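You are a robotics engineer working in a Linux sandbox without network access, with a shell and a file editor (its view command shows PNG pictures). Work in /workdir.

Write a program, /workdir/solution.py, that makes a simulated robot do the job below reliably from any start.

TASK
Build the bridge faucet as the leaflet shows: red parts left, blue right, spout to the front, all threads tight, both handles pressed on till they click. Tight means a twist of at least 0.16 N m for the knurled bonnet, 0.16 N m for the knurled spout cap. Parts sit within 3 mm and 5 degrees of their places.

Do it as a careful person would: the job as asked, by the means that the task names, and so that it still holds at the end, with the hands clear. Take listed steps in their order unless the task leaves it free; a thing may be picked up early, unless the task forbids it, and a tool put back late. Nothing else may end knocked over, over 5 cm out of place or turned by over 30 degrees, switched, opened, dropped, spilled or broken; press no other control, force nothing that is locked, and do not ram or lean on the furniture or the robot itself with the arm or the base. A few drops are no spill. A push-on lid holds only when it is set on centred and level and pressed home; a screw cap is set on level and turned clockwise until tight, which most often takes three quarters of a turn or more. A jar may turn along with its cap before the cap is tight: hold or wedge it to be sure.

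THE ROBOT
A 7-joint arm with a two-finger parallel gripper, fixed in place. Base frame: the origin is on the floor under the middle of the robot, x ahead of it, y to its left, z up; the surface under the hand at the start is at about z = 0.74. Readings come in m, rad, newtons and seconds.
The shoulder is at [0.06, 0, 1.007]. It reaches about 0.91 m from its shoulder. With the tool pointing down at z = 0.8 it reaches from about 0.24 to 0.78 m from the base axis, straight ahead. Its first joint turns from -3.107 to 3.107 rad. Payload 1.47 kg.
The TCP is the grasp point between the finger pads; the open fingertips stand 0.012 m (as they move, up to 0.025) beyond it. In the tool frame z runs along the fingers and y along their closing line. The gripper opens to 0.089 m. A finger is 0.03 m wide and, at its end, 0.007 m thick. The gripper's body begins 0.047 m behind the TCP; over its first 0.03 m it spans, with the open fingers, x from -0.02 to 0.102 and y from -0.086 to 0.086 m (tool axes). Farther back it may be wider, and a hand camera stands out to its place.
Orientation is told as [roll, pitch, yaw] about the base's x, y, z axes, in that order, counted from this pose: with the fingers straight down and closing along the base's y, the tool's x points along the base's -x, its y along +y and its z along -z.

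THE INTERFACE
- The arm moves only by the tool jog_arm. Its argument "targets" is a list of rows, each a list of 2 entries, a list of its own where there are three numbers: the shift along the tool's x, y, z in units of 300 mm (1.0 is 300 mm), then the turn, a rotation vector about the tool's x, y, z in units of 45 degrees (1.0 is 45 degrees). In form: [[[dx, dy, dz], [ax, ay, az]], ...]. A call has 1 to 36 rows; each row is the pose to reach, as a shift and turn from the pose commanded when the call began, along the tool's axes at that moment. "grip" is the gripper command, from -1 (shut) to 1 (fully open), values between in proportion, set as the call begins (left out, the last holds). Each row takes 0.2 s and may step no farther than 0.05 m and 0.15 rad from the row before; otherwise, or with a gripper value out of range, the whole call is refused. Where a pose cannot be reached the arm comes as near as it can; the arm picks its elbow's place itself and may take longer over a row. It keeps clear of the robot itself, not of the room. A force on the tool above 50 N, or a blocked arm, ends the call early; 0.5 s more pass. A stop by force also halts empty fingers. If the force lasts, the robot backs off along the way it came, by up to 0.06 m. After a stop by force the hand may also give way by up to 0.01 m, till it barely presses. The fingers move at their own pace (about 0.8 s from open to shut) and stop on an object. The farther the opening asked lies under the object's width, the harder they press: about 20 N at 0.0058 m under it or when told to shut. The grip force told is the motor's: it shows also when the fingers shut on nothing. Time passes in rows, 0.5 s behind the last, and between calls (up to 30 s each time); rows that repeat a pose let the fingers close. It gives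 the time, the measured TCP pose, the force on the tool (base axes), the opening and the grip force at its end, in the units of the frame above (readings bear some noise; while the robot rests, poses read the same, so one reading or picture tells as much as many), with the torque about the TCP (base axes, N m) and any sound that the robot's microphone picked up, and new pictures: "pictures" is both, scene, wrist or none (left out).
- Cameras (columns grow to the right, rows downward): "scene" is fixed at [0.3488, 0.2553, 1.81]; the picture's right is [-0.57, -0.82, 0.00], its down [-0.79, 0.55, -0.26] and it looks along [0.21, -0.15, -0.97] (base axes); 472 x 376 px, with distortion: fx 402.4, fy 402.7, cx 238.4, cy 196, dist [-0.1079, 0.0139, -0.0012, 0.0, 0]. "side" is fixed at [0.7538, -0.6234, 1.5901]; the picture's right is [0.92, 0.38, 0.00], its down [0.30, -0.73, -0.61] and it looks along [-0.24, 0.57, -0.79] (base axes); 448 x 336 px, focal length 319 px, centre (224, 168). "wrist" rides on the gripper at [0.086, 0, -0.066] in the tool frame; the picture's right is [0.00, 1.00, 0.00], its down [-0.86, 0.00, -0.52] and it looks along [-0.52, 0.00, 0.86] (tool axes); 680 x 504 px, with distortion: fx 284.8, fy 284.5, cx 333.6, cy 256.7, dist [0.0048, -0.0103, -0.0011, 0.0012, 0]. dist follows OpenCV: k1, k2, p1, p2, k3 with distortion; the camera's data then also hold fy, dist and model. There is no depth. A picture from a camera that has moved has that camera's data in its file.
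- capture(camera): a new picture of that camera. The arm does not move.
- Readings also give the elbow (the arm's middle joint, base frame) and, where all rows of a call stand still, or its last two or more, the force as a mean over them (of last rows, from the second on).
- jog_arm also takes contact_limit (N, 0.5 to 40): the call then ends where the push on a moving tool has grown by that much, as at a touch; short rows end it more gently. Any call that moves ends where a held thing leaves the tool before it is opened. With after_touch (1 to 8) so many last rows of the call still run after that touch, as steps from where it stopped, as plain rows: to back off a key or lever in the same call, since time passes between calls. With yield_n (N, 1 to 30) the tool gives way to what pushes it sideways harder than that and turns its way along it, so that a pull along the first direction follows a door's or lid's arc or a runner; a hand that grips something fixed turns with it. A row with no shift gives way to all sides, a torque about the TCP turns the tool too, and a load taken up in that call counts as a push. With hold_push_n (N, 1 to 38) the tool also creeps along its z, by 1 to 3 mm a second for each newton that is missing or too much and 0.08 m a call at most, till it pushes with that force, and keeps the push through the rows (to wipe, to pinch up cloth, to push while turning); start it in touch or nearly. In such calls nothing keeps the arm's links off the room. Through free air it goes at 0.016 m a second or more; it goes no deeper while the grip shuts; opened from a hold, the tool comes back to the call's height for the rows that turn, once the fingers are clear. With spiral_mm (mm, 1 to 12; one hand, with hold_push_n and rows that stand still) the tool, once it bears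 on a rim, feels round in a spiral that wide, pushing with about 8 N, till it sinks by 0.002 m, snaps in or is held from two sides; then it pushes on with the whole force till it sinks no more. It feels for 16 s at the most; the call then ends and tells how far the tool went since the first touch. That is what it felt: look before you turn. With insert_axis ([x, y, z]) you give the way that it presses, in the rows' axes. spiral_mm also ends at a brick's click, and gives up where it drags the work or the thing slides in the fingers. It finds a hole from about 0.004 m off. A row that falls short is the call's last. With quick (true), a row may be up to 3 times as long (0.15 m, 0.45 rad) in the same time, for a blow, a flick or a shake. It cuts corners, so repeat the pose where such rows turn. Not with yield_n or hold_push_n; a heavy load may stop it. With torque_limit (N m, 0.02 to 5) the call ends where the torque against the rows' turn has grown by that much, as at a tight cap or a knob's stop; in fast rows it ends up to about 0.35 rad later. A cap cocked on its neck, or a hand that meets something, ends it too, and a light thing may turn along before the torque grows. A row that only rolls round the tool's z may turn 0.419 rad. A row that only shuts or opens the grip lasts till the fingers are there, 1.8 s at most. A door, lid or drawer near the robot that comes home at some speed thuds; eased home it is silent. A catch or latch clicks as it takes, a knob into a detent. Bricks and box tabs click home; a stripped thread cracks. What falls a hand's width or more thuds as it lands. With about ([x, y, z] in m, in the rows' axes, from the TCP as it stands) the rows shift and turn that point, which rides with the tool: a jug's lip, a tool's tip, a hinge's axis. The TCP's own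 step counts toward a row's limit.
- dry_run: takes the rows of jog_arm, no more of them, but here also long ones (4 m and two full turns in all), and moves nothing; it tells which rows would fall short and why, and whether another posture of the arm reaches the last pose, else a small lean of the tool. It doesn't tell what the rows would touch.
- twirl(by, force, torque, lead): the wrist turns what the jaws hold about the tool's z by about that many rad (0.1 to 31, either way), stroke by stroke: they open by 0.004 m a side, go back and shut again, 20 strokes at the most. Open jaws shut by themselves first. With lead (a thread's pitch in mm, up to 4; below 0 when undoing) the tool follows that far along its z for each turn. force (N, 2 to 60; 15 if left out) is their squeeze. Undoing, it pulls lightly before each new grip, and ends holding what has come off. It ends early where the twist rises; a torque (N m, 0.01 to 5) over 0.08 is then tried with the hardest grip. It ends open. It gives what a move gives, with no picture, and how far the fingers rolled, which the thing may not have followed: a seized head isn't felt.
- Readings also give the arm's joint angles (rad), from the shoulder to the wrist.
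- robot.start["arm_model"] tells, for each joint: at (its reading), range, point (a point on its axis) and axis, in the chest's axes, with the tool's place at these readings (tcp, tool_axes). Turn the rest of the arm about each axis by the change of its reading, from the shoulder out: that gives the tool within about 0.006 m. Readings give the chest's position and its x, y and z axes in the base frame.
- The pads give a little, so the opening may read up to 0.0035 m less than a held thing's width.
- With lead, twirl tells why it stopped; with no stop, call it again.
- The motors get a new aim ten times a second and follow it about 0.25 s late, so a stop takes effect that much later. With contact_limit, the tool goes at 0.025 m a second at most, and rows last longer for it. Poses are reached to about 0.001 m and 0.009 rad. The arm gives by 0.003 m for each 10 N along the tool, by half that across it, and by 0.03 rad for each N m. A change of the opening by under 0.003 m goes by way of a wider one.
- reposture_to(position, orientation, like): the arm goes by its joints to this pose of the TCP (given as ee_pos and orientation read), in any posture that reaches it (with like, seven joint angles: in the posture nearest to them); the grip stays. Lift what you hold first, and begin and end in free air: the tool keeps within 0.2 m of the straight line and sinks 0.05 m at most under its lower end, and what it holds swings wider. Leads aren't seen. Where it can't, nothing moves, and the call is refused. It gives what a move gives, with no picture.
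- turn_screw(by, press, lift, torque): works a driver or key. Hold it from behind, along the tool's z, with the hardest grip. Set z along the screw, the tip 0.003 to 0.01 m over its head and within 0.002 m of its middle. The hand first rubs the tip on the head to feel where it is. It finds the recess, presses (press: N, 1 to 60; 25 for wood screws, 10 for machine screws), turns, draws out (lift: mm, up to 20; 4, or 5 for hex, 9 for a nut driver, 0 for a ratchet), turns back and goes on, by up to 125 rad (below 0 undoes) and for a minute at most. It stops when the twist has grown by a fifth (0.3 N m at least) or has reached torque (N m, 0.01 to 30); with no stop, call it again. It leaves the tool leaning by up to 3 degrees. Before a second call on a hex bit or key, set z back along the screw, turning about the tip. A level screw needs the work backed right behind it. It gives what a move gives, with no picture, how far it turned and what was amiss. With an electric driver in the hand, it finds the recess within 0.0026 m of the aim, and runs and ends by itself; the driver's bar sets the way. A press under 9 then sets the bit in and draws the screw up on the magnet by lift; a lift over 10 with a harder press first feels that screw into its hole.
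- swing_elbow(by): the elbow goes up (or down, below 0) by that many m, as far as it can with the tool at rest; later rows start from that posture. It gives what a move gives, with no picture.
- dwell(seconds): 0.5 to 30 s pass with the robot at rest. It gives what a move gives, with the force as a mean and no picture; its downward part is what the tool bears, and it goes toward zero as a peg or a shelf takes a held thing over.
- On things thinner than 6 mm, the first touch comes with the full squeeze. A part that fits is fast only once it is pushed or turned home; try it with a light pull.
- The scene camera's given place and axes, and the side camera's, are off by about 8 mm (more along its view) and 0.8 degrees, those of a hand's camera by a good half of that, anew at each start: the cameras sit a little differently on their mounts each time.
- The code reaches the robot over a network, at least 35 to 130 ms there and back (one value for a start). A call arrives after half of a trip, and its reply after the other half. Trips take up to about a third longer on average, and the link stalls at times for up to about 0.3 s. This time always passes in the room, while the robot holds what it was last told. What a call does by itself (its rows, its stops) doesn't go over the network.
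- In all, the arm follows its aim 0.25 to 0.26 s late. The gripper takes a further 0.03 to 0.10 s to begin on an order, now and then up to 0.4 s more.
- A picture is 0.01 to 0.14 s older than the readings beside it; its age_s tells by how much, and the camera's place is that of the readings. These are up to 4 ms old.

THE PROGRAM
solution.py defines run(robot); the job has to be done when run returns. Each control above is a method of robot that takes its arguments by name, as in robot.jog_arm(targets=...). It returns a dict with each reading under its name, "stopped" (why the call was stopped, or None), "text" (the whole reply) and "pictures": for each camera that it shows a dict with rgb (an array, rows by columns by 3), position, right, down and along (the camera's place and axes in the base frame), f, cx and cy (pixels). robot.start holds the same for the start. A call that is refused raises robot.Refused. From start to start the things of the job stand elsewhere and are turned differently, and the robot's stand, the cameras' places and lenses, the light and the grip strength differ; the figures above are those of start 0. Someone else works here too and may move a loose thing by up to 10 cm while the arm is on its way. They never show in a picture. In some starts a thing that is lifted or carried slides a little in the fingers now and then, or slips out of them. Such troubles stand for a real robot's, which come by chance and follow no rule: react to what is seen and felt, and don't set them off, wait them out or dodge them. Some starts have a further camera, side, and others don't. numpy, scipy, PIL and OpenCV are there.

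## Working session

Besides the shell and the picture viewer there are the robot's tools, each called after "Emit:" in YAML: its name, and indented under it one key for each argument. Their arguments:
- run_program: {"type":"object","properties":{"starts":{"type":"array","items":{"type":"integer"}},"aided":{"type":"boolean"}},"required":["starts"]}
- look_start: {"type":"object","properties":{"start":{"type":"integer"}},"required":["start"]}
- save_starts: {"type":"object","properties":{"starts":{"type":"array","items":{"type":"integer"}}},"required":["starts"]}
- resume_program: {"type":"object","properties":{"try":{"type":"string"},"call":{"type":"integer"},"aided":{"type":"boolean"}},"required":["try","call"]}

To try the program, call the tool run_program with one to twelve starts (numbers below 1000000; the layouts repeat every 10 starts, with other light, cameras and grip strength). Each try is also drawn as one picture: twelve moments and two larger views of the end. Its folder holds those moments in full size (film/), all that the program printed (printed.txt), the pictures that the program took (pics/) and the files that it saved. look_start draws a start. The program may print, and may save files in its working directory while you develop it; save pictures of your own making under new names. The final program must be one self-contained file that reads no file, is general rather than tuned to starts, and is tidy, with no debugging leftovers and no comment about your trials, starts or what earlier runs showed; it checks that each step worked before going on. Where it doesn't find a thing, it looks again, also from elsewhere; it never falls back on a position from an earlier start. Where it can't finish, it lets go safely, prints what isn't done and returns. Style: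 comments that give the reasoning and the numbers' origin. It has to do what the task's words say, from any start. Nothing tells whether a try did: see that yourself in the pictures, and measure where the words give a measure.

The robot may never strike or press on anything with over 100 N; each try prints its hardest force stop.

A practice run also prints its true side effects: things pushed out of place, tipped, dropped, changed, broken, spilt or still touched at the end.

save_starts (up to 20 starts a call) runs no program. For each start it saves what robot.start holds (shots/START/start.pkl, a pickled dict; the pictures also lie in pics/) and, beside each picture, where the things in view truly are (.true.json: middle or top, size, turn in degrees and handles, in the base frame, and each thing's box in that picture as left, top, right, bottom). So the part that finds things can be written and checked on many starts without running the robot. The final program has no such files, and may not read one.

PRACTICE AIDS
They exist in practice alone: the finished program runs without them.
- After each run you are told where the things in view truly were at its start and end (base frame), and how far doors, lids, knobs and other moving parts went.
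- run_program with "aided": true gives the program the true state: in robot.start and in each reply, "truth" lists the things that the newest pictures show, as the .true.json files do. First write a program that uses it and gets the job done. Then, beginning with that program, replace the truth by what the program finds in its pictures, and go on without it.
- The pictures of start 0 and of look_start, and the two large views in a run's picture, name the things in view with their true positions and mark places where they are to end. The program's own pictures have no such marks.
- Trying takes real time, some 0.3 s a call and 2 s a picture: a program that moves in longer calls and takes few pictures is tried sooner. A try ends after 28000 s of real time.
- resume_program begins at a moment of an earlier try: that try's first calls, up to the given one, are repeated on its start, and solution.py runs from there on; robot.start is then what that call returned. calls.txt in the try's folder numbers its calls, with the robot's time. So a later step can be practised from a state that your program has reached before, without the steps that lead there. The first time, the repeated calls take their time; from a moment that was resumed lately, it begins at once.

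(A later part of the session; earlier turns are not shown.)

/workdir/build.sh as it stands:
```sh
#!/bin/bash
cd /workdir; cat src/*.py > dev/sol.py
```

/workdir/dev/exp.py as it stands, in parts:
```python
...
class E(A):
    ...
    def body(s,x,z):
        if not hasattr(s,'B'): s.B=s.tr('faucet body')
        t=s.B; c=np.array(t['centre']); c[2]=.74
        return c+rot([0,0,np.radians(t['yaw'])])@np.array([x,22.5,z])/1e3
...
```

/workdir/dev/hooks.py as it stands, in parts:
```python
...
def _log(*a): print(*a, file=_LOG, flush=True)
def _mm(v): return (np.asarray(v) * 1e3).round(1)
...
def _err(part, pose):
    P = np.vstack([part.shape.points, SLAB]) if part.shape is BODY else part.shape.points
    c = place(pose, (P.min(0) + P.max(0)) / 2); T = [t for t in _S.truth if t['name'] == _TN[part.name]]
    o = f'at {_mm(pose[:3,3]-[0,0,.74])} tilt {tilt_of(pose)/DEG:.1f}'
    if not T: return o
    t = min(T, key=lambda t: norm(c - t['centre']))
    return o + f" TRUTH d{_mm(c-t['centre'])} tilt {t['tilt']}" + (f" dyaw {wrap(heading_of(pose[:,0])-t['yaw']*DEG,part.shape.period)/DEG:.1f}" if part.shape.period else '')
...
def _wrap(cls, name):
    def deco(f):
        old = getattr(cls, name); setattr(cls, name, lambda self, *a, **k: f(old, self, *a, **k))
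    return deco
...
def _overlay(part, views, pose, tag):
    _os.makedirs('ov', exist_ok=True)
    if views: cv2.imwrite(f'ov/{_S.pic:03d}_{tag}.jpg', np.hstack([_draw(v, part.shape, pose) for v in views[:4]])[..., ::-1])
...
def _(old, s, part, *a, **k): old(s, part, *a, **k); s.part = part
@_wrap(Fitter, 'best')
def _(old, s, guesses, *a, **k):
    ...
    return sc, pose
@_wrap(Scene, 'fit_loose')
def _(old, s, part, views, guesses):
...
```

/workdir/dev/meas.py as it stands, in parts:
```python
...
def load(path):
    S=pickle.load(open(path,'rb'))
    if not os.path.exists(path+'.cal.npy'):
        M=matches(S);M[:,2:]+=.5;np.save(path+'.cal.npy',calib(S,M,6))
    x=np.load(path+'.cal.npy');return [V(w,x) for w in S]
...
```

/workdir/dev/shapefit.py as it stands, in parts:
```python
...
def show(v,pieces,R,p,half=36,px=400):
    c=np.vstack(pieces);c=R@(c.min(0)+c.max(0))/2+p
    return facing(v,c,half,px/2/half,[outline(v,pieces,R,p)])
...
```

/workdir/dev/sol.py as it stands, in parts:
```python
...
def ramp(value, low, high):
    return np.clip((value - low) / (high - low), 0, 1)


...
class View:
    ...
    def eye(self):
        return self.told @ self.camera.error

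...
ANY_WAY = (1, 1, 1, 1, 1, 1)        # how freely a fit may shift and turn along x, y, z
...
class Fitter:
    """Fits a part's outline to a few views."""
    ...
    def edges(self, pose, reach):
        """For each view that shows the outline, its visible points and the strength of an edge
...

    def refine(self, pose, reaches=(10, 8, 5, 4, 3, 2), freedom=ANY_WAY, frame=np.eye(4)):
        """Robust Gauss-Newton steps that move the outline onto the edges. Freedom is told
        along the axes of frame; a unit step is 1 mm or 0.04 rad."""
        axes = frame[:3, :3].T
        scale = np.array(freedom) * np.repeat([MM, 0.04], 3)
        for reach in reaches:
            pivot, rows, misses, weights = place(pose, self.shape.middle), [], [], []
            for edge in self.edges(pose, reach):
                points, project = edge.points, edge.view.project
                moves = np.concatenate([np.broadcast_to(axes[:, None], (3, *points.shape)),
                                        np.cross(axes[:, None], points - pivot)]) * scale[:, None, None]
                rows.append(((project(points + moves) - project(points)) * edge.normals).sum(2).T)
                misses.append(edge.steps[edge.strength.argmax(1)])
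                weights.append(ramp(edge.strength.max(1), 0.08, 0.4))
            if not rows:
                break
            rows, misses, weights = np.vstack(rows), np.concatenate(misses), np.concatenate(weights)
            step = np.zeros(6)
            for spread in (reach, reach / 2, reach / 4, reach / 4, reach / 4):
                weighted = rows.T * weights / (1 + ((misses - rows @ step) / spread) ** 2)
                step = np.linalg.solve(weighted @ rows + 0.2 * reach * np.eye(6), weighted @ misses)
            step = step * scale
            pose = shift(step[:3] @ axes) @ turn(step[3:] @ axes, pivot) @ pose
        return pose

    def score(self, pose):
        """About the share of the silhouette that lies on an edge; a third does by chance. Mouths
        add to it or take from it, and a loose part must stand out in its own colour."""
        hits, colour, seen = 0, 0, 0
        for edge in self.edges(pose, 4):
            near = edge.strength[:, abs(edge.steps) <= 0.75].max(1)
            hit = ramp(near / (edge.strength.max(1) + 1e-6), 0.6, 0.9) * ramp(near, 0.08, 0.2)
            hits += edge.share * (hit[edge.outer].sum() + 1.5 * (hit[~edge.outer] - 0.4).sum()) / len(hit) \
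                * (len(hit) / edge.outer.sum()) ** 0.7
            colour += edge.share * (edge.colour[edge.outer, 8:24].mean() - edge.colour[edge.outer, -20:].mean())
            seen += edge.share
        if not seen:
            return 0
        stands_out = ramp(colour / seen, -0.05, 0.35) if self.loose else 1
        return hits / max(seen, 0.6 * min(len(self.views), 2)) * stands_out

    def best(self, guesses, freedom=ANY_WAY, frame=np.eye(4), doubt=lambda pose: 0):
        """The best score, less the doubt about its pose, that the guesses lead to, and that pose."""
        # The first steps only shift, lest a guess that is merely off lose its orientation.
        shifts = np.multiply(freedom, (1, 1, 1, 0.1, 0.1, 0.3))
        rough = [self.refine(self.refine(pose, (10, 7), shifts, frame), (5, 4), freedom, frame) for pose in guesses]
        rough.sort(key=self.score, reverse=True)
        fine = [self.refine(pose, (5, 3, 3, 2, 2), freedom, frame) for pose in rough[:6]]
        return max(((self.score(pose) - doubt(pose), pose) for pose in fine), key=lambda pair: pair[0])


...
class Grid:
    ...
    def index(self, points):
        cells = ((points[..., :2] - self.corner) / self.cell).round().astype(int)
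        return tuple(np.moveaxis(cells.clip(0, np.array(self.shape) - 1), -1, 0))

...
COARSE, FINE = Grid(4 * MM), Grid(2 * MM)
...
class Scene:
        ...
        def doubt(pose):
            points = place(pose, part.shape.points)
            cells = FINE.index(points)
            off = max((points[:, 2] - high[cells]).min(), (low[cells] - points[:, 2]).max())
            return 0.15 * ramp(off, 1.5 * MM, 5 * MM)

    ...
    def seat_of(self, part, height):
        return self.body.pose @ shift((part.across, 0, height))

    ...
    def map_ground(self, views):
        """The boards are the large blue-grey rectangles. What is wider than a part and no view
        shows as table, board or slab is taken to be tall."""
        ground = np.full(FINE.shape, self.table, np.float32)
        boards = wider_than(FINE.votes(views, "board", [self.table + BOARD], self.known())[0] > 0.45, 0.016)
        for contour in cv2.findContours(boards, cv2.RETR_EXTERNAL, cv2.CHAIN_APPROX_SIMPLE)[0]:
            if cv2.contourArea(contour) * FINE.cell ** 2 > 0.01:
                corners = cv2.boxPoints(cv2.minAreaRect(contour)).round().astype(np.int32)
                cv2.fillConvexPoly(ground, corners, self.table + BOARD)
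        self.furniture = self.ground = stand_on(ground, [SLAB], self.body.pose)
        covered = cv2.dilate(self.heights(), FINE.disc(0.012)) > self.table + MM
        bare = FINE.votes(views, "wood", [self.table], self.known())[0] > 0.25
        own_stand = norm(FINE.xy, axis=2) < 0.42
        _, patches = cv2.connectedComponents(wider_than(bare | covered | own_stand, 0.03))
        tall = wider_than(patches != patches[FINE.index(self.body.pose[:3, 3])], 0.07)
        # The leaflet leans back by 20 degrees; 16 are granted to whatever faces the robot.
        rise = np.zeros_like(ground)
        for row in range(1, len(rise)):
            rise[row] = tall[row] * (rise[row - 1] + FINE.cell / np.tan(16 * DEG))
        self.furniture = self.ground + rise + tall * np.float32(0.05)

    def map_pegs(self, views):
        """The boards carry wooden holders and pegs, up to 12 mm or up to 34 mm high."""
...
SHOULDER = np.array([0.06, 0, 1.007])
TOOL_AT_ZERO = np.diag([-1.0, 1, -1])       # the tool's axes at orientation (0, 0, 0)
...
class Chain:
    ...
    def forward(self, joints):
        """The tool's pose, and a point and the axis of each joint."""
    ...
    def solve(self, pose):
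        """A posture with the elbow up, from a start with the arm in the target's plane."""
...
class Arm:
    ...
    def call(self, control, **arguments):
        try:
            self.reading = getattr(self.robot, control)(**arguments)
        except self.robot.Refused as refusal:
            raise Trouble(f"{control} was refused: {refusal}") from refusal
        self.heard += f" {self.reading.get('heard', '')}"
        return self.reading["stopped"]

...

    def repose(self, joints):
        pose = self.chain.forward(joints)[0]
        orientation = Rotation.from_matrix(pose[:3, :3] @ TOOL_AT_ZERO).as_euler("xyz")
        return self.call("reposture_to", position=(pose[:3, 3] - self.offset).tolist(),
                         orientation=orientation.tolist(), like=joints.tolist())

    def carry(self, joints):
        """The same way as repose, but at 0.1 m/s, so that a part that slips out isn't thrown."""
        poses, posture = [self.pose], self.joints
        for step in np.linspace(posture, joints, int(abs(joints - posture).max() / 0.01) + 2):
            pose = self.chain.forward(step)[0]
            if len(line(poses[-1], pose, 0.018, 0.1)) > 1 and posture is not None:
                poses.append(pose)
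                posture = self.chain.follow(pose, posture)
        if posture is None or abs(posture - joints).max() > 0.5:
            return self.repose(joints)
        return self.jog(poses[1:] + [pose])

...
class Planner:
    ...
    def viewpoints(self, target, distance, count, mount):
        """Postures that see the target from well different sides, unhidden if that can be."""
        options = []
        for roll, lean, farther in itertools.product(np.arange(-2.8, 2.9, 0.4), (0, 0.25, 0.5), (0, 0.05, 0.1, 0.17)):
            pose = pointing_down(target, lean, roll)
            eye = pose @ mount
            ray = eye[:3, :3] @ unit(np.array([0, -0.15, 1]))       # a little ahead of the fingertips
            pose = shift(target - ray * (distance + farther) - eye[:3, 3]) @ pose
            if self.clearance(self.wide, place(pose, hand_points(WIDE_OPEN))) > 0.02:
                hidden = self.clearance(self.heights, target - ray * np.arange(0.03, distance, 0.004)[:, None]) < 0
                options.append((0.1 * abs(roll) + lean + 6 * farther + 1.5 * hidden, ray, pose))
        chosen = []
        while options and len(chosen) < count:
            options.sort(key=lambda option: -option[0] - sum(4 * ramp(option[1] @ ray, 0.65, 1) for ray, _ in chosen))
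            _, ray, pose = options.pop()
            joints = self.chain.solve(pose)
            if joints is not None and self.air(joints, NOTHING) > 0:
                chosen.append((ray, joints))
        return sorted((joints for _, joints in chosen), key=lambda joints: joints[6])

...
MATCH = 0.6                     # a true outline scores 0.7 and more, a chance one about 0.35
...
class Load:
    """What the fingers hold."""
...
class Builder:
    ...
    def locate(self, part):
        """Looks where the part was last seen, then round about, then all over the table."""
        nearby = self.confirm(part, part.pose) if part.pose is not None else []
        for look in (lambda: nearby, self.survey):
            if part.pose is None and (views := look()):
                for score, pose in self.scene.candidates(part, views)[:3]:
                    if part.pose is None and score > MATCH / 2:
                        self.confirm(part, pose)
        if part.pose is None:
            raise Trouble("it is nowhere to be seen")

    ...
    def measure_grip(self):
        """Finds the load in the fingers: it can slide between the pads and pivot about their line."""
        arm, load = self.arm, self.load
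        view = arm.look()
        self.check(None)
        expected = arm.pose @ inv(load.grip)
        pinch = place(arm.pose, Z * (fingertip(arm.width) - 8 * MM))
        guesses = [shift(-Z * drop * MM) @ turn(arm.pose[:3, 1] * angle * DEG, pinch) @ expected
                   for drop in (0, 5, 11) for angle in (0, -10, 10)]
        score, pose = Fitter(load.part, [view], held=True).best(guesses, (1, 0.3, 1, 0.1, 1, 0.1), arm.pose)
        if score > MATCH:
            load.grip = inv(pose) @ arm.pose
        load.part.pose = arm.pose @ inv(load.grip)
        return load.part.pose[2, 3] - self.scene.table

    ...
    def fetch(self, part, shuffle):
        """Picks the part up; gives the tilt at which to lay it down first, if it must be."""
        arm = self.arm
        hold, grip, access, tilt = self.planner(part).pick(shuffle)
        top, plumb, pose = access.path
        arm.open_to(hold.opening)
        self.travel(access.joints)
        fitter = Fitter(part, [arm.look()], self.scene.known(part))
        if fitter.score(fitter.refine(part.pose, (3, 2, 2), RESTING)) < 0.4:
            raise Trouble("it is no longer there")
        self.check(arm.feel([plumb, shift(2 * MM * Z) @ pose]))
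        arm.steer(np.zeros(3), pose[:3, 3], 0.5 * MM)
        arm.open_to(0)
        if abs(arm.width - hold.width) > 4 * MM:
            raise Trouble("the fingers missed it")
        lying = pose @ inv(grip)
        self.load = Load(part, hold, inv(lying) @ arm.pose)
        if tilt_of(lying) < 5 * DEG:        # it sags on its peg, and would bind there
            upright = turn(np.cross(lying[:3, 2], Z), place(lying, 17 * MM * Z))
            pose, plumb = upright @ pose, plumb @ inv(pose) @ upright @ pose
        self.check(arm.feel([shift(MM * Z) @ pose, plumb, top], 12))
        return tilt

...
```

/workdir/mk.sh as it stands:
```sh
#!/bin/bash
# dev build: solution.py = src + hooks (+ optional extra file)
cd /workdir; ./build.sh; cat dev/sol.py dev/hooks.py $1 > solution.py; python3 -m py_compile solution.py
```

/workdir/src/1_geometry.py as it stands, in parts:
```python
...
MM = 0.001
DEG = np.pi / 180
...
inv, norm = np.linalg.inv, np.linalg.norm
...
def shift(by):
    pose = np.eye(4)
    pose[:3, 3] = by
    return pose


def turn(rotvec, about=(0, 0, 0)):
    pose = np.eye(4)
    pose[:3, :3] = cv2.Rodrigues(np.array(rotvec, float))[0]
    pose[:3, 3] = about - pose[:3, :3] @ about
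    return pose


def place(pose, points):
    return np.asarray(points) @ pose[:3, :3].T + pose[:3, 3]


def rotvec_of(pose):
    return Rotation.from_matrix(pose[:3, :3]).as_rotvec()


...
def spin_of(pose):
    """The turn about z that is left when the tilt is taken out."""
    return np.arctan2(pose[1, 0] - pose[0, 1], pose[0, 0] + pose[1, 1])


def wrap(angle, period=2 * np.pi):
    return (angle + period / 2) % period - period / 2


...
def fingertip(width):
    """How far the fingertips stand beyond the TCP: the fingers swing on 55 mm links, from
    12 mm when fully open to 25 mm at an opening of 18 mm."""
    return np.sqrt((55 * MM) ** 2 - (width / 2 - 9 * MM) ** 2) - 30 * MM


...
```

View /workdir/runs/015_start6/film.png

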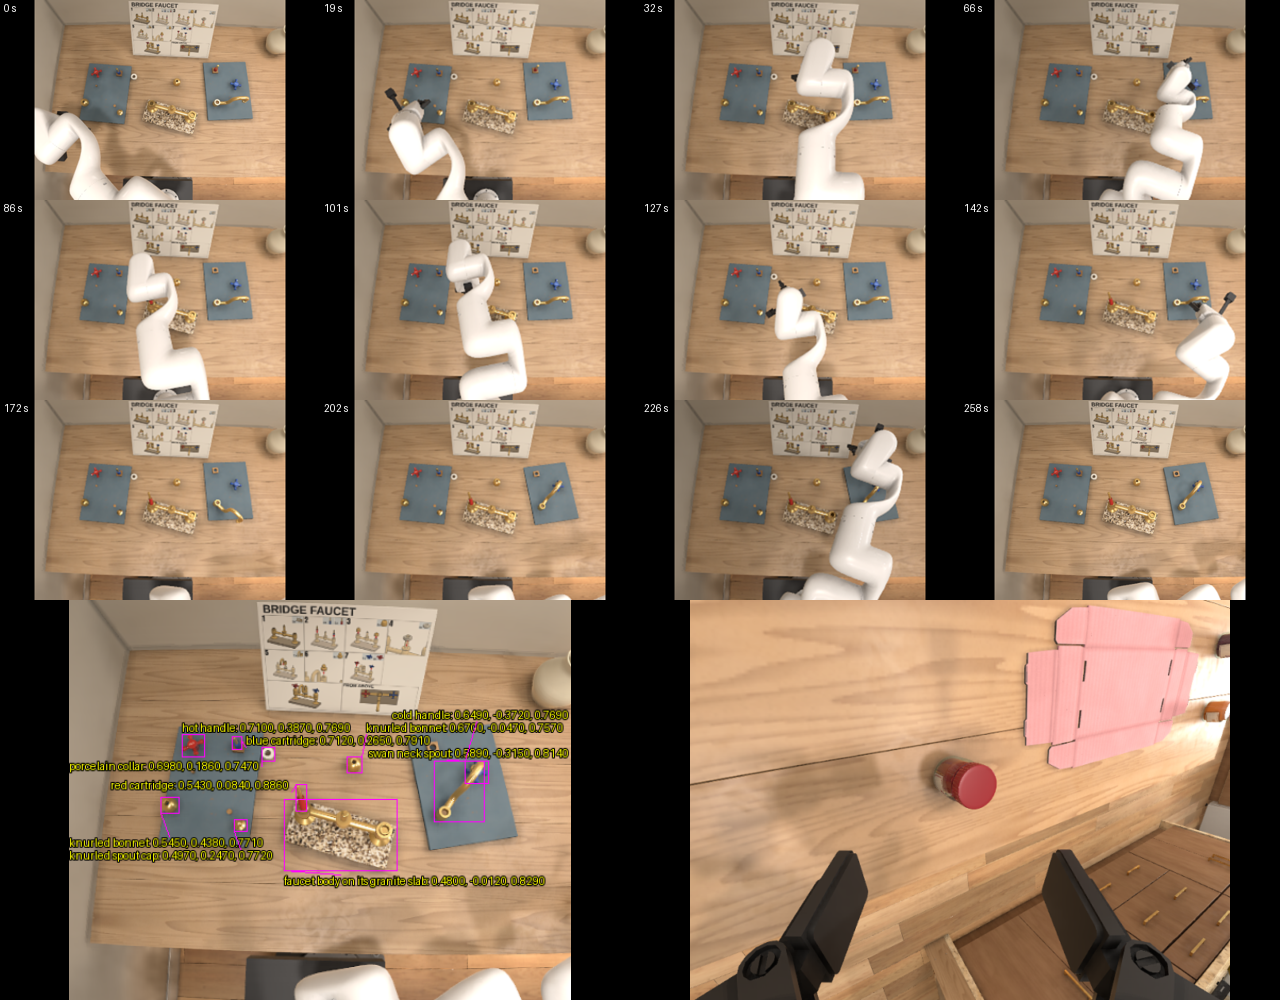

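```bash
cd /workdir; cat > dev/o.py <<'E'
import sys,glob,cv2,numpy as np
# o.py RUN n,n,n  -> montage of overlays
fs=[]
for a in sys.argv[1:]:
    r,ns=a.split(':')
    for n in ns.split(','): fs+=sorted(glob.glob(f'/workdir/runs/{r}/ov/{int(n):03d}_*'))
tiles=[t for f in fs for im in [cv2.imread(f)] for t in np.split(im,im.shape[1]//im.shape[0],1)]
c=min(6,len(tiles));tiles+=[tiles[0]*0]*(-len(tiles)%c)
cv2.imwrite('/workdir/tmp/m.png',np.vstack([np.hstack(tiles[i:i+c]) for i in range(0,len(tiles),c)]))
E
python3 dev/o.py 015_start1:15,16,17,21 015_start6:15,16;  grep -v '^    #' runs/015_start6/log.txt | cut -c1-200 | sed -n '28,75p'
```

```text
  loose red cartridge v[11, 12, 13] 0.95 at [ 739.  -255.8   13.8] tilt 0.0 TRUTH d[-0.  -1.8 -0.2] tilt 0
FETCH #29 real 81 red cartridge
  pick hold 0 slant 10 grip [ 2.6  0.  66.6] tooltilt 10 then None
  steer 1 [-0.3  0.4  0.3]
PUT_ON #36 real 95
  held red cartridge v[15] 0.81 at [ 750.1 -260.8   54.8] tilt 16.6 TRUTH d[  0.2  -1.2 -15.8] tilt 0 moved(tool) [ 8.  -0.9 15.8] [ 0.3 16.6  0. ]
  held red cartridge v[16] 0.57 at [517.4  75.4 133.4] tilt 9.4 TRUTH d[ -7.9  -3.7 -22.1] tilt 17 moved(tool) [-9.   0.3  7.5] [-0.6 -9.3 -0. ] seat [  4.4  -8.3 133.6]
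  held red cartridge v[17] 0.71 at [530.   78.  118.4] tilt 13.0 TRUTH d[ -9.2  -4.2 -21.6] tilt 16 moved(tool) [3.4 1.  4.7] [-1.6 12.8  0.3] seat [ -1.3   3.2 118.6]
  steer 7 [-0.1  0.4  0.8]
  held red cartridge v[18] 0.75 at [521.8  75.4 111.5] tilt 4.6 TRUTH d[-16.5  -5.5 -18.6] tilt 29 moved(tool) [-5.6  0.5  1.6] [-0.1 -4.7  0. ] seat [  3.3  -4.1 111.8]
  held red cartridge v[19] 0.64 at [525.3  78.1  94.3] tilt 4.0 TRUTH d[-18.1  -5.7 -22.7] tilt 25 moved(tool) [ 0.  -0.5  2.8] [-0.1  3.9  0. ] seat [-0.2 -1.4 94.6]
INSPECT #55 real 133 red cartridge
  fixed red cartridge v[20, 21, 22] 0.43 at [536.4  82.8 107.2] tilt 4.7 TRUTH d[-4.7 -3.5 -2. ] tilt 33 seat [ -7.5   8.2 107.4]
TROUBLE it is not on the faucet
RECOVER #62 real 146
INSTALL #63 real 146 red cartridge
LOCATE #63 real 146 red cartridge
  loose red cartridge v[23, 24, 25] 0.36 at [535.3  85.9 111.2] tilt 12.9 TRUTH d[-1.4 -3.4  1.2] tilt 33
  loose red cartridge v[24, 23, 25] 0.10 at [606.6 147.8  -0.2] tilt 0.0 TRUTH d[  63.6   63.8 -109.2] tilt 33
  loose red cartridge v[24, 25, 23] 0.03 at [604.1  49.2  14.3] tilt 98.4 TRUTH d[  76.4  -68.1 -137.1] tilt 33
SURVEY #70 real 162
  loose red cartridge v[27] 0.44 at [ 323.9 -803.7   14.6] tilt 93.3 TRUTH d[-227.7 -923.7 -133.5] tilt 33
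  loose red cartridge v[32, 33, 34] 0.34 at [ 319.4 -806.3   11.5] tilt 94.7 TRUTH d[-223.1 -927.2 -137.6] tilt 33
TROUBLE it is nowhere to be seen
RECOVER #93 real 202
INSTALL #94 real 203 red cartridge
LOCATE #94 real 203 red cartridge
SURVEY #94 real 203
  loose red cartridge v[36] 0.43 at [ 323.9 -803.9   14.9] tilt 93.4 TRUTH d[-227.9 -923.8 -133.3] tilt 33
  loose red cartridge v[41, 42, 43] 0.39 at [ 316.4 -821.8   -1.8] tilt 12.6 TRUTH d[-219.5 -901.8 -111.7] tilt 33
TROUBLE it is nowhere to be seen
RECOVER #118 real 245
INSTALL #119 real 246 red cartridge
LOCATE #119 real 246 red cartridge
SURVEY #119 real 246
  loose red cartridge v[45] 0.46 at [ 320.3 -818.1   -0.2] tilt 2.0 TRUTH d[-221.4 -902.4 -109.2] tilt 33
TROUBLE no free way for the arm
RECOVER #137 real 278
INSTALL #138 real 279 red cartridge
LOCATE #138 real 279 red cartridge
TROUBLE no free way for the arm
RECOVER #143 real 285
INSTALL #144 real 285 red cartridge
LOCATE #144 real 285 red cartridge
TROUBLE no free way for the arm
```

View /workdir/tmp/m.png

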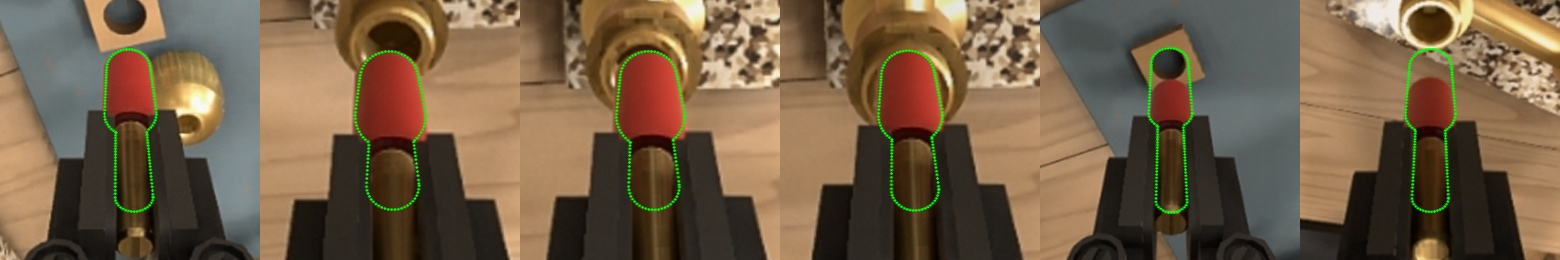

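```bash
cd /workdir; grep -E '^    #(7[0-9]|8[0-9]|9[0-9]|10[0-9]|11[0-9]) ' runs/015_start6/log.txt | grep repo | cut -c1-200; grep -E '^ *(8[3-6]|9[5-7]|109|110|111)\b' runs/015_start6/calls.txt | cut -c1-400; python3 - <<'E'
import pickle
for n in range(20,46):
    t=pickle.load(open(f'/workdir/runs/015_start6/v/{n}.pkl','rb'))[-1]
    print(n,[(x['centre'],x['yaw']) for x in t if 'swan' in x['name']])
E
grep -E '^    #(8[5-9]|9[0-6]) ' runs/015_start1/log.txt | cut -c1-200;  tail -n 8 runs/015_start1/calls.txt | cut -c1-400
```

```text
    #72 139.3 repo0  [479.8  -0.3 360. ] F [-0.6, -0.1, 0.7] [0.03, -0.02, -0.01] w 0.0888 0.0 q357 [-0. -0.  0.]  
    #74 141.6 repo0  [ 441.4 -291.2  340.2] F [-0.4, -0.3, 0.3] [0.03, -0.02, 0.0] w 0.0888 0.0 q357 [-0.    0.01 -0.01]  
    #76 144.2 repo0  [ 680. -226.  320.] F [0.7, -0.4, 0.0] [0.01, 0.03, 0.04] w 0.0888 0.1 q357 [ 0.   -0.    0.01]  
    #78 146.2 repo0  [719.9   0.4 320.2] F [0.0, 0.3, 0.2] [0.03, 0.05, 0.0] w 0.0888 0.0 q357 [-0.01  0.    0.  ]  
    #80 148.1 repo0  [680.2 225.3 320.2] F [0.1, -0.8, 0.1] [0.02, -0.01, 0.0] w 0.0888 0.0 q357 [ 0.01 -0.01  0.  ]  
    #82 150.6 repo0  [441.4 290.2 340.3] F [-0.4, -0.3, 0.1] [-0.01, 0.01, 0.02] w 0.0888 0.2 q357 [ 0.04  0.02 -0.01]  
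    #85 156.8 repo0  [ 296.8 -773.4  120.7] F [-0.1, 0.1, 0.1] [-0.01, 0.0, -0.02] w 0.0888 0.0 q357 [ 0.01 -0.   -2.01]  
    #87 159.7 repo0  [ 287.6 -744.4  358.9] F [-0.2, -0.4, -0.1] [-0.01, 0.02, 0.02] w 0.0888 0.1 q357 [ 0.02 -0.01 -2.01]  
    #88 162.5 repo0  [ 309.8 -720.5  359.4] F [0.3, -1.2, 0.3] [0.02, 0.02, 0.01] w 0.0888 0.1 q357 [-0.05  0.02 -0.38]  
    #89 164.1 repo0  [ 314.7 -733.9  283.5] F [0.1, 0.1, -0.6] [0.0, 0.01, 0.0] w 0.0888 0.0 q357 [-0.05  0.03 -0.38]  
    #91 167.7 repo0  [ 304.5 -706.   428.2] F [0.0, 0.3, 0.5] [0.02, -0.01, 0.0] w 0.0888 0.1 q357 [-0.07  0.03 -0.38]  
    #92 172.2 repo0  [ 231.2 -673.7  235.5] F [0.0, 0.5, -0.3] [-0.03, -0.02, 0.03] w 0.0888 0.1 q357 [0.01 0.05 2.3 ]  
    #96 178.2 repo0  [480.    0.2 360. ] F [-0.4, -0.4, -0.4] [-0.02, 0.01, 0.02] w 0.0888 0.1 q357 [0.01 0.01 0.  ]  
    #98 181.2 repo0  [ 441.9 -289.7  339.9] F [-0.9, -0.1, -0.5] [-0.02, -0.04, 0.01] w 0.0888 0.0 q357 [ 0.   -0.    0.01]  
    #100 184.5 repo0  [ 680.1 -225.9  319.7] F [-0.5, 0.0, 0.1] [0.01, -0.01, 0.0] w 0.0888 0.1 q357 [ 0.   -0.01  0.01]  
    #102 187.2 repo0  [719.9  -0.6 319.9] F [0.4, 0.0, 1.0] [-0.05, 0.01, 0.0] w 0.0888 0.1 q357 [-0.  0.  0.]  
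    #104 190.1 repo0  [679.2 227.3 319.9] F [-1.0, -0.3, 0.0] [0.01, -0.03, -0.05] w 0.0888 0.0 q357 [ 0.01 -0.01  0.01]  
    #106 193.3 repo0  [443.  290.8 339.7] F [0.5, 0.2, 0.0] [0.05, 0.01, 0.0] w 0.0888 0.0 q357 [ 0.05  0.02 -0.01]  
    #109 198.6 repo0  [ 295.4 -774.1  120.2] F [0.2, 0.0, 0.2] [-0.02, 0.0, -0.02] w 0.0888 0.1 q357 [-0.01  0.02 -2.03]  
    #111 201.6 repo0  [ 286.4 -744.8  361.5] F [-0.1, 0.4, 0.7] [0.0, 0.0, -0.03] w 0.0888 0.2 q357 [-0.    0.01 -2.02]  
    #112 204.2 repo0  [ 310.2 -719.8  360. ] F [0.5, 0.3, 0.9] [-0.05, 0.02, 0.0] w 0.0888 0.1 q357 [-0.06  0.02 -0.37]  
    #113 205.9 repo0  [ 315.  -733.6  283.7] F [0.4, 1.2, 1.0] [0.02, 0.01, -0.02] w 0.0888 0.1 q357 [ 0.   -0.02 -0.36]  
    #115 208.5 repo0  [ 311.3 -718.   359.8] F [0.1, 0.3, -0.3] [0.0, 0.02, 0.01] w 0.0888 0.0 q357 [-0.01 -0.02 -0.35]  
    #116 212.2 repo0  [ 230.3 -673.1  359.5] F [-0.6, -0.5, 0.0] [0.01, 0.01, -0.01] w 0.0888 0.0 q357 [-0.08  0.08  2.3 ]  
    #117 213.3 repo0  [ 230.5 -674.   235.9] F [-0.1, -0.3, -1.4] [-0.01, -0.06, 0.0] w 0.0888 0.1 q357 [0.01 0.04 2.31]  
83 151.4 s jog_arm
84 152.4 s jog_arm
85 156.8 s reposture_to
86 158.4 s jog_arm
95 174.9 s jog_arm
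96 178.2 s reposture_to
97 179.0 s jog_arm
109 198.6 s reposture_to
110 200.1 s jog_arm
111 201.6 s reposture_to
20 [([0.557, -0.317, 0.815], 3.0)]
21 [([0.557, -0.317, 0.815], 3.0)]
22 [([0.557, -0.317, 0.815], 3.0)]
23 [([0.557, -0.317, 0.815], 3.0)]
24 [([0.557, -0.317, 0.815], 3.0)]
25 [([0.557, -0.317, 0.815], 3.0)]
26 [([0.557, -0.317, 0.815], 3.0)]
27 [([0.557, -0.317, 0.815], 3.0)]
28 [([0.557, -0.317, 0.815], 3.0)]
29 [([0.557, -0.317, 0.815], 3.0)]
30 [([0.557, -0.317, 0.815], 3.0)]
31 [([0.557, -0.317, 0.815], 3.0)]
32 [([0.505, -0.3, 0.815], -44.0)]
33 [([0.505, -0.3, 0.815], -44.0)]
34 [([0.505, -0.3, 0.815], -44.0)]
35 [([0.505, -0.3, 0.815], -44.0)]
36 [([0.505, -0.3, 0.815], -44.0)]
37 [([0.505, -0.3, 0.815], -44.0)]
38 [([0.505, -0.3, 0.815], -44.0)]
39 [([0.505, -0.3, 0.815], -44.0)]
40 [([0.505, -0.3, 0.815], -44.0)]
41 [([0.589, -0.315, 0.814], 55.0)]
42 [([0.589, -0.315, 0.814], 55.0)]
43 [([0.589, -0.315, 0.814], 55.0)]
44 [([0.589, -0.315, 0.814], 55.0)]
45 [([0.589, -0.315, 0.814], 55.0)]
    #85 140.5 jog_1 {'pictures': 'wrist'} [328.  -25.9 212.8] F [0.05, 0.18, -0.01] [0.0, -0.03, -0.01] w 0.0887 0.1 q357 [-0.57 -0.88  2.3 ]  
    #86 141.6 jog_1 {'grip': 1} [328.  -25.9 212.8] F [-0.05, 0.15, -0.28] [0.0, -0.03, 0.01] w 0.0887 0.1 q357 [-0.57 -0.88  2.3 ]  
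    #87 142.4 jog_1 {'grip': 1} [328.  -25.9 212.8] F [-0.12, 0.09, 0.17] [0.01, 0.01, -0.01] w 0.0887 0.0 q357 [-0.57 -0.88  2.3 ]  
    #88 148.2 repo0  [366.  -56.1 214.9] F [0.1, -0.5, -0.5] [-0.05, 0.0, 0.01] w 0.0887 0.1 q357 [-0.02  0.   -2.05]  
    #89 149.0 jog_1 {'pictures': 'wrist'} [365.9 -56.  214.9] F [0.04, -0.14, -0.2] [-0.02, 0.01, 0.0] w 0.0887 0.2 q357 [-0.02  0.   -2.05]  
    #90 152.1 repo0  [372.5 -48.4 216.9] F [0.0, -0.3, -0.4] [0.02, 0.0, 0.01] w 0.0887 0.1 q357 [ 0.01  0.   -0.01]  
    #91 152.9 jog_1 {'pictures': 'wrist'} [372.4 -48.3 216.7] F [-0.31, -0.15, -0.06] [-0.03, 0.01, -0.01] w 0.0887 0.0 q357 [ 0.01  0.   -0.01]  
    #92 156.5 repo0  [333.8 -25.8 201.2] F [-0.5, -0.1, 0.2] [0.0, 0.01, -0.01] w 0.0887 0.1 q357 [-0.69 -1.03  2.38]  
    #93 157.3 jog_1 {'pictures': 'wrist'} [333.8 -26.  201.4] F [0.16, 0.16, -0.01] [0.01, 0.01, -0.01] w 0.0887 0.0 q357 [-0.69 -1.03  2.37]  
    #94 158.8 jog_1 {'grip': 1} [333.8 -26.  201.3] F [-0.2, -0.09, -0.09] [0.0, 0.0, 0.02] w 0.0887 0.1 q357 [-0.69 -1.03  2.37]  
    #95 160.4 jog_1 {'grip': 1} [333.8 -26.  201.3] F [0.13, 0.18, 0.22] [-0.02, -0.02, 0.01] w 0.0887 0.0 q357 [-0.69 -1.03  2.37]  
    #96 161.3 jog_1 {'grip': 1} [333.8 -26.  201.3] F [-0.11, -0.12, 0.04] [0.01, -0.03, 0.01] w 0.0887 0.0 q357 [-0.69 -1.03  2.37]  
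95 160.4 s jog_arm
96 161.3 s jog_arm
97 162.9 s jog_arm
98 163.7 s jog_arm
99 165.4 s jog_arm
100 166.2 s jog_arm
101 167.8 s jog_arm
102 168.7 s jog_arm
```

```bash
cd /workdir; cat > dev/ed.py <<'E'
import glob
def sub(a,b):
    hits=[f for f in sorted(glob.glob('/workdir/src/*.py')) if a in open(f).read()]
    assert len(hits)==1 and open(hits[0]).read().count(a)==1,(hits,a)
    s=open(hits[0]).read(); open(hits[0],'w').write(s.replace(a,b))
def between(a,z,b):
    "replace from a up to (not including) z"
    hits=[f for f in sorted(glob.glob('/workdir/src/*.py')) if a in open(f).read()]
    assert len(hits)==1,(hits,a)
    s=open(hits[0]).read(); assert s.count(a)==1,a; i=s.index(a); j=s.index(z,i+1) if z else len(s); open(hits[0],'w').write(s[:i]+b+s[j:])
E
python3 - <<'E'
import sys; sys.path.insert(0,'dev')
from ed import *
between('    def refine(self','    def score(self','''    def refine(self, pose, reaches=(10, 8, 5, 4, 3, 2), freedom=ANY_WAY, frame=None, stiffness=0):
        """Robust Gauss-Newton steps that move the outline onto the edges.

        Freedom is told along and about the axes of frame, by default upright in the part's
        middle; a unit step is 1 mm or 0.04 rad. Stiffness holds the fit to the given pose
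        in the ways that the views hardly show.
        """
        scale, total = np.array(freedom) * np.repeat([MM, 0.04], 3), np.zeros(6)
        for reach in reaches:
            *axes, pivot = (shift(place(pose, self.shape.middle)) if frame is None else frame)[:3].T
            axes, rows, misses, weights = np.array(axes), [], [], []
            for edge in self.edges(pose, reach):
                points, project = edge.points, edge.view.project
                moves = np.concatenate([np.broadcast_to(axes[:, None], (3, *points.shape)),
                                        np.cross(axes[:, None], points - pivot)]) * scale[:, None, None]
                rows.append(((project(points + moves) - project(points)) * edge.normals).sum(2).T)
                misses.append(edge.steps[edge.strength.argmax(1)])
                weights.append(ramp(edge.strength.max(1), 0.08, 0.4))
            if not rows:
                break
            rows, misses, weights = np.vstack(rows), np.concatenate(misses), np.concatenate(weights)
            step = np.zeros(6)
            for spread in (reach, reach / 2, reach / 4, reach / 4, reach / 4):
                weighted = rows.T * weights / (1 + ((misses - rows @ step) / spread) ** 2)
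                step = np.linalg.solve(weighted @ rows + (0.2 * reach + stiffness) * np.eye(6),
                                       weighted @ misses - stiffness * total)
            total += step
            pose = shift((step * scale)[:3] @ axes) @ turn((step * scale)[3:] @ axes, pivot) @ pose
        return pose

''')
between('    def best(self',None,'''    def best(self, guesses, freedom=ANY_WAY, doubt=lambda pose: 0):
        """The best score, less the doubt about its pose, that the guesses lead to, and that pose."""
        # The first steps only shift, lest a guess that is merely off lose its orientation.
        shifts = np.multiply(freedom, (1, 1, 1, 0.1, 0.1, 0.3))
        rough = [self.refine(self.refine(pose, (10, 7), shifts), (5, 4), freedom) for pose in guesses]
        rough.sort(key=self.score, reverse=True)
        fine = [self.refine(pose, (5, 3, 3, 2, 2), freedom) for pose in rough[:6]]
        return max(((self.score(pose) - doubt(pose), pose) for pose in fine), key=lambda pair: pair[0])

    def in_hand(self, expected):
        """Where a held part is. It can only slide between the pads and pivot about their line,
        which the camera sees as a shift up or down, so the edges that run across tell."""
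        view = self.views[0]
        pinch = view.tool @ shift(Z * (fingertip(view.width) - 12 * MM))

        def match(pose):
            return sum(np.average(edge.strength.max(1), weights=edge.normals[:, 1] ** 2 + 0.1)
                       for edge in self.edges(pose, 0.5))

        fits = []
        for drop, angle in itertools.product((0, -3, 3, 6, 9, 13), (0, -6, 6, -13, 13)):
            guess = shift(-Z * drop * MM) @ pinch @ turn(Y * angle * DEG) @ inv(pinch) @ expected
            pose = self.refine(guess, (6, 4, 2, 2), (1, 0.5, 1, 0.1, 1, 0.1), pinch, 10)
            fits.append((match(pose) * (1 - 0.015 * abs(drop) - 0.01 * abs(angle)), pose))
        return max(fits, key=lambda pair: pair[0])
''')
between('    def repose(self','    def carry(self','''    def repose(self, joints):
        """Short legs, as only in those the joints are sure to go straight."""
        legs = int(abs(joints - self.joints)[:6].max() / 0.7) + 1
        for posture in np.linspace(self.joints, joints, legs + 1)[1:]:
            pose = self.chain.forward(posture)[0]
            orientation = Rotation.from_matrix(pose[:3, :3] @ TOOL_AT_ZERO).as_euler("xyz")
            if stopped := self.call("reposture_to", position=(pose[:3, 3] - self.offset).tolist(),
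                                    orientation=orientation.tolist(), like=posture.tolist()):
                return stopped
        return None

''')
between('        expected = arm.pose @ inv(load.grip)','        load.part.pose = arm.pose @ inv(load.grip)\n        return','''        expected = arm.pose @ inv(load.grip)
        score, pose = Fitter(load.part, [view], held=True).in_hand(expected)
        points = load.part.shape.points
        if norm(view.project(place(pose, points)) - view.project(place(expected, points)), axis=1).max() > 2:
            load.grip = inv(pose) @ arm.pose
''')
sub('''        self.load = Load(part, hold, inv(lying) @ arm.pose)
''','''        miss = inv(pose) @ arm.pose     # the pads take out what lies along their closing line
        self.load = Load(part, hold, grip @ shift(miss[:3, 3] * (1, 0, 1)) @ turn(rotvec_of(miss) * Y))
''')
sub('score > MATCH / 2','score > 0.8 * MATCH')
sub('''        self.furniture = self.ground + rise + tall * np.float32(0.05)
''','''        self.furniture = self.ground + rise + tall * np.float32(0.05)
        self.furniture[norm(FINE.xy - SHOULDER[:2], axis=2) < 0.11] = SHOULDER[2] + 0.08      # the arm's foot
''')
sub('(0, 0.25, 0.5), (0, 0.05','(0, 0.25, 0.5, -0.3), (0, 0.05')
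sub('0.1 * abs(roll) + lean +','0.1 * abs(roll) + abs(lean) +')
s=open('dev/hooks.py').read()
i=s.index("@_wrap(Fitter, 'best')");j=s.index("@_wrap(Scene, 'fit_loose')")
s=s[:i]+'''def _seatinfo(s, pose):
    b = _S.b.scene
    if b.body.pose is not None and s.part.seat:
        rel = inv(b.seat_of(s.part, 0)) @ pose
        if norm(rel[:2, 3]) < .03: return f' seat {_mm(rel[:3,3])}' + (f' spin {wrap(spin_of(rel),s.shape.period)/DEG:.1f}' if s.shape.period else '')
    return ''
@_wrap(Fitter, 'best')
def _(old, s, guesses, *a, **k):
    guesses = list(guesses); sc, pose = old(s, guesses, *a, **k)
    if not s.loose:
        _log(f"  fixed {s.part.name} v{[v.n for v in s.views]} {sc:.2f}", _err(s.part, pose) + _seatinfo(s, pose)); _overlay(s.part, s.views, pose, 'fixed')
        _pk.dump((s.part.name, False, [v.n for v in s.views], guesses, pose, _S.b.scene.body.pose), open('fits.pkl', 'ab'))
    return sc, pose
@_wrap(Fitter, 'in_hand')
def _(old, s, e, *a):
    r = old(s, e, *a); sc, pose = r if isinstance(r, tuple) else (0, r); R = s.views[0].tool[:3, :3]
    _log(f"  held v{s.views[0].n} {sc:.2f}", _err(s.part, pose).split('] ', 1)[1], f'moved {_mm((pose[:3,3]-e[:3,3])@R)} {(rotvec_of(pose@inv(e))@R/DEG)[1]:.1f}' + _seatinfo(s, pose)); _overlay(s.part, s.views, pose, 'held')
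    _pk.dump((s.part.name, True, [v.n for v in s.views], [e], pose, _S.b.scene.body.pose), open('fits.pkl', 'ab'))
    return r
'''+s[j:]
open('dev/hooks.py','w').write(s)
E
./mk.sh; cat > lg.sh <<'E'
#!/bin/bash
# condensed log from the first INSTALL on
sed -n '/^INSTALL/,$p' /workdir/runs/$1/log.txt | grep -vE '^    #|^(LOCATE|FETCH|PUT_ON|INSPECT)' | sed -E 's/ +/ /g; s/\[ /[/g; s/ at \[[^]]*\]//; s/ real [0-9]+//; s/TRUTH/T/' | awk '/^ steer/{printf "%s;", $2; next}1' | cut -c1-170
E
chmod +x lg.sh
```

```text
(no output)
```

Emit:
run_program:
  starts: [1,6,3]
  aided: true

```text
start 1: the program ran to its end; ended at 1140 s after 617 calls; force stops 0; side effects: none; picture: runs/016_start1/film.png
truly, at the start (base frame, m): faucet body on its granite slab middle [0.483, -0.075, 0.829], turned -3.0 degrees; red cartridge middle [0.707, -0.282, 0.791], turned -99.0 degrees; blue cartridge middle [0.725, 0.229, 0.791], turned -87.0 degrees; porcelain collar middle [0.636, 0.29, 0.761], turned -26.0 degrees; swan neck spout middle [0.516, -0.303, 0.815], turned -9.0 degrees; knurled bonnet middle [0.546, 0.421, 0.763], turned 129.0 degrees; hot handle middle [0.662, 0.17, 0.769], turned -100.0 degrees; knurled bonnet middle [0.656, -0.289, 0.771], turned -78.0 degrees; cold handle middle [0.61, -0.382, 0.769], turned -99.0 degrees; knurled spout cap middle [0.516, 0.124, 0.758], turned -88.0 degrees; collar board middle [0.612, 0.283, 0.753], turned -87.0 degrees
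truly, at the end (base frame, m): faucet body on its granite slab middle [0.483, -0.076, 0.829], turned -3.0 degrees; red cartridge middle [0.385, -0.049, 0.874], turned -79.0 degrees; blue cartridge middle [0.584, -0.06, 0.874], turned -110.0 degrees; porcelain collar middle [0.485, -0.054, 0.859], turned -72.0 degrees; swan neck spout middle [0.516, -0.303, 0.815], turned -9.0 degrees; knurled bonnet middle [0.584, -0.059, 0.864], turned 42.0 degrees; hot handle middle [0.662, 0.17, 0.769], turned -100.0 degrees; knurled bonnet middle [0.385, -0.048, 0.864], turned -64.0 degrees; cold handle middle [0.61, -0.382, 0.769], turned -99.0 degrees; knurled spout cap middle [0.516, 0.124, 0.758], turned -88.0 degrees; spout board middle [0.589, -0.323, 0.764], turned -99.0 degrees
collar: it is not on the faucet
collar: it is nowhere to be seen
collar: it is nowhere to be seen
collar: it is nowhere to be seen
collar: it is nowhere to be seen
collar: it is nowhere to be seen
Not done: collar

start 6: the program ran to its end; ended at 892 s after 496 calls; force stops 0; side effects: faucet spout is still touched; picture: runs/016_start6/film.png
truly, at the start (base frame, m): faucet body on its granite slab middle [0.48, -0.012, 0.829], turned -105.0 degrees; red cartridge middle [0.739, -0.254, 0.791], turned -87.0 degrees; blue cartridge middle [0.712, 0.265, 0.791], turned -94.0 degrees; porcelain collar middle [0.698, 0.186, 0.747], turned 26.0 degrees; swan neck spout middle [0.557, -0.317, 0.815], turned 3.0 degrees; knurled bonnet middle [0.545, 0.438, 0.771], turned -129.0 degrees; hot handle middle [0.71, 0.387, 0.769], turned -66.0 degrees; knurled bonnet middle [0.67, -0.047, 0.757], turned -152.0 degrees; cold handle middle [0.657, -0.359, 0.769], turned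 79.0 degrees; knurled spout cap middle [0.497, 0.247, 0.772], turned -118.0 degrees; collar board middle [0.606, 0.332, 0.753], turned -94.0 degrees
truly, at the end (base frame, m): faucet body on its granite slab middle [0.48, -0.012, 0.829], turned -105.0 degrees; red cartridge middle [0.526, 0.079, 0.874], turned -51.0 degrees; blue cartridge middle [0.476, -0.114, 0.874], turned -125.0 degrees; porcelain collar middle [0.501, -0.017, 0.859], turned -50.0 degrees; swan neck spout middle [0.237, -0.002, 0.752], turned -157.0 degrees; knurled bonnet middle [0.476, -0.114, 0.864], turned -177.0 degrees; hot handle middle [0.71, 0.387, 0.769], turned -66.0 degrees; knurled bonnet middle [0.527, 0.079, 0.864], turned -121.0 degrees; cold handle middle [0.657, -0.359, 0.769], turned 79.0 degrees; knurled spout cap middle [0.497, 0.247, 0.772], turned -118.0 degrees
spout: it is not on the faucet
spout: no way to grip it
spout: no way to grip it
spout: no way to grip it
spout: no way to grip it
spout: no way to grip it
Not done: spout

start 3: the program ran to its end; ended at 1126 s after 673 calls; force stops 0; side effects: none; picture: runs/016_start3/film.png
truly, at the start (base frame, m): faucet body on its granite slab middle [0.613, 0.001, 0.829], turned -84.0 degrees; red cartridge middle [0.74, -0.296, 0.791], turned -105.0 degrees; blue cartridge middle [0.673, 0.28, 0.791], turned -97.0 degrees; porcelain collar middle [0.465, 0.045, 0.747], turned 38.0 degrees; swan neck spout middle [0.548, -0.299, 0.815], turned -15.0 degrees; knurled bonnet middle [0.512, 0.455, 0.771], turned 159.0 degrees; hot handle middle [0.66, 0.414, 0.769], turned 2.0 degrees; knurled bonnet middle [0.485, -0.31, 0.771], turned -150.0 degrees; cold handle middle [0.658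, -0.362, 0.769], turned 126.0 degrees; knurled spout cap middle [0.739, 0.168, 0.758], turned -54.0 degrees; collar board middle [0.571, 0.353, 0.753], turned -97.0 degrees
truly, at the end (base frame, m): faucet body on its granite slab middle [0.612, 0.001, 0.829], turned -84.0 degrees; red cartridge middle [0.623, 0.103, 0.874], turned -72.0 degrees; blue cartridge middle [0.644, -0.096, 0.874], turned -131.0 degrees; porcelain collar middle [0.634, 0.003, 0.859], turned 38.0 degrees; swan neck spout middle [0.567, 0.007, 0.927], turned -92.0 degrees; knurled bonnet middle [0.645, -0.096, 0.864], turned 113.0 degrees; hot handle middle [0.66, 0.414, 0.769], turned 2.0 degrees; knurled bonnet middle [0.623, 0.103, 0.864], turned 67.0 degrees; cold handle middle [0.658, -0.362, 0.769], turned 126.0 degrees; knurled spout cap middle [0.739, 0.168, 0.758], turned -54.0 degrees; collar board middle [0.571, 0.353, 0.753], turned -97.0 degrees
spout: it is not on the faucet
spout: it is not on the faucet
spout: it is nowhere to be seen
spout: it is nowhere to be seen
spout: it is nowhere to be seen
spout: it is nowhere to be seen
Not done: spout
```

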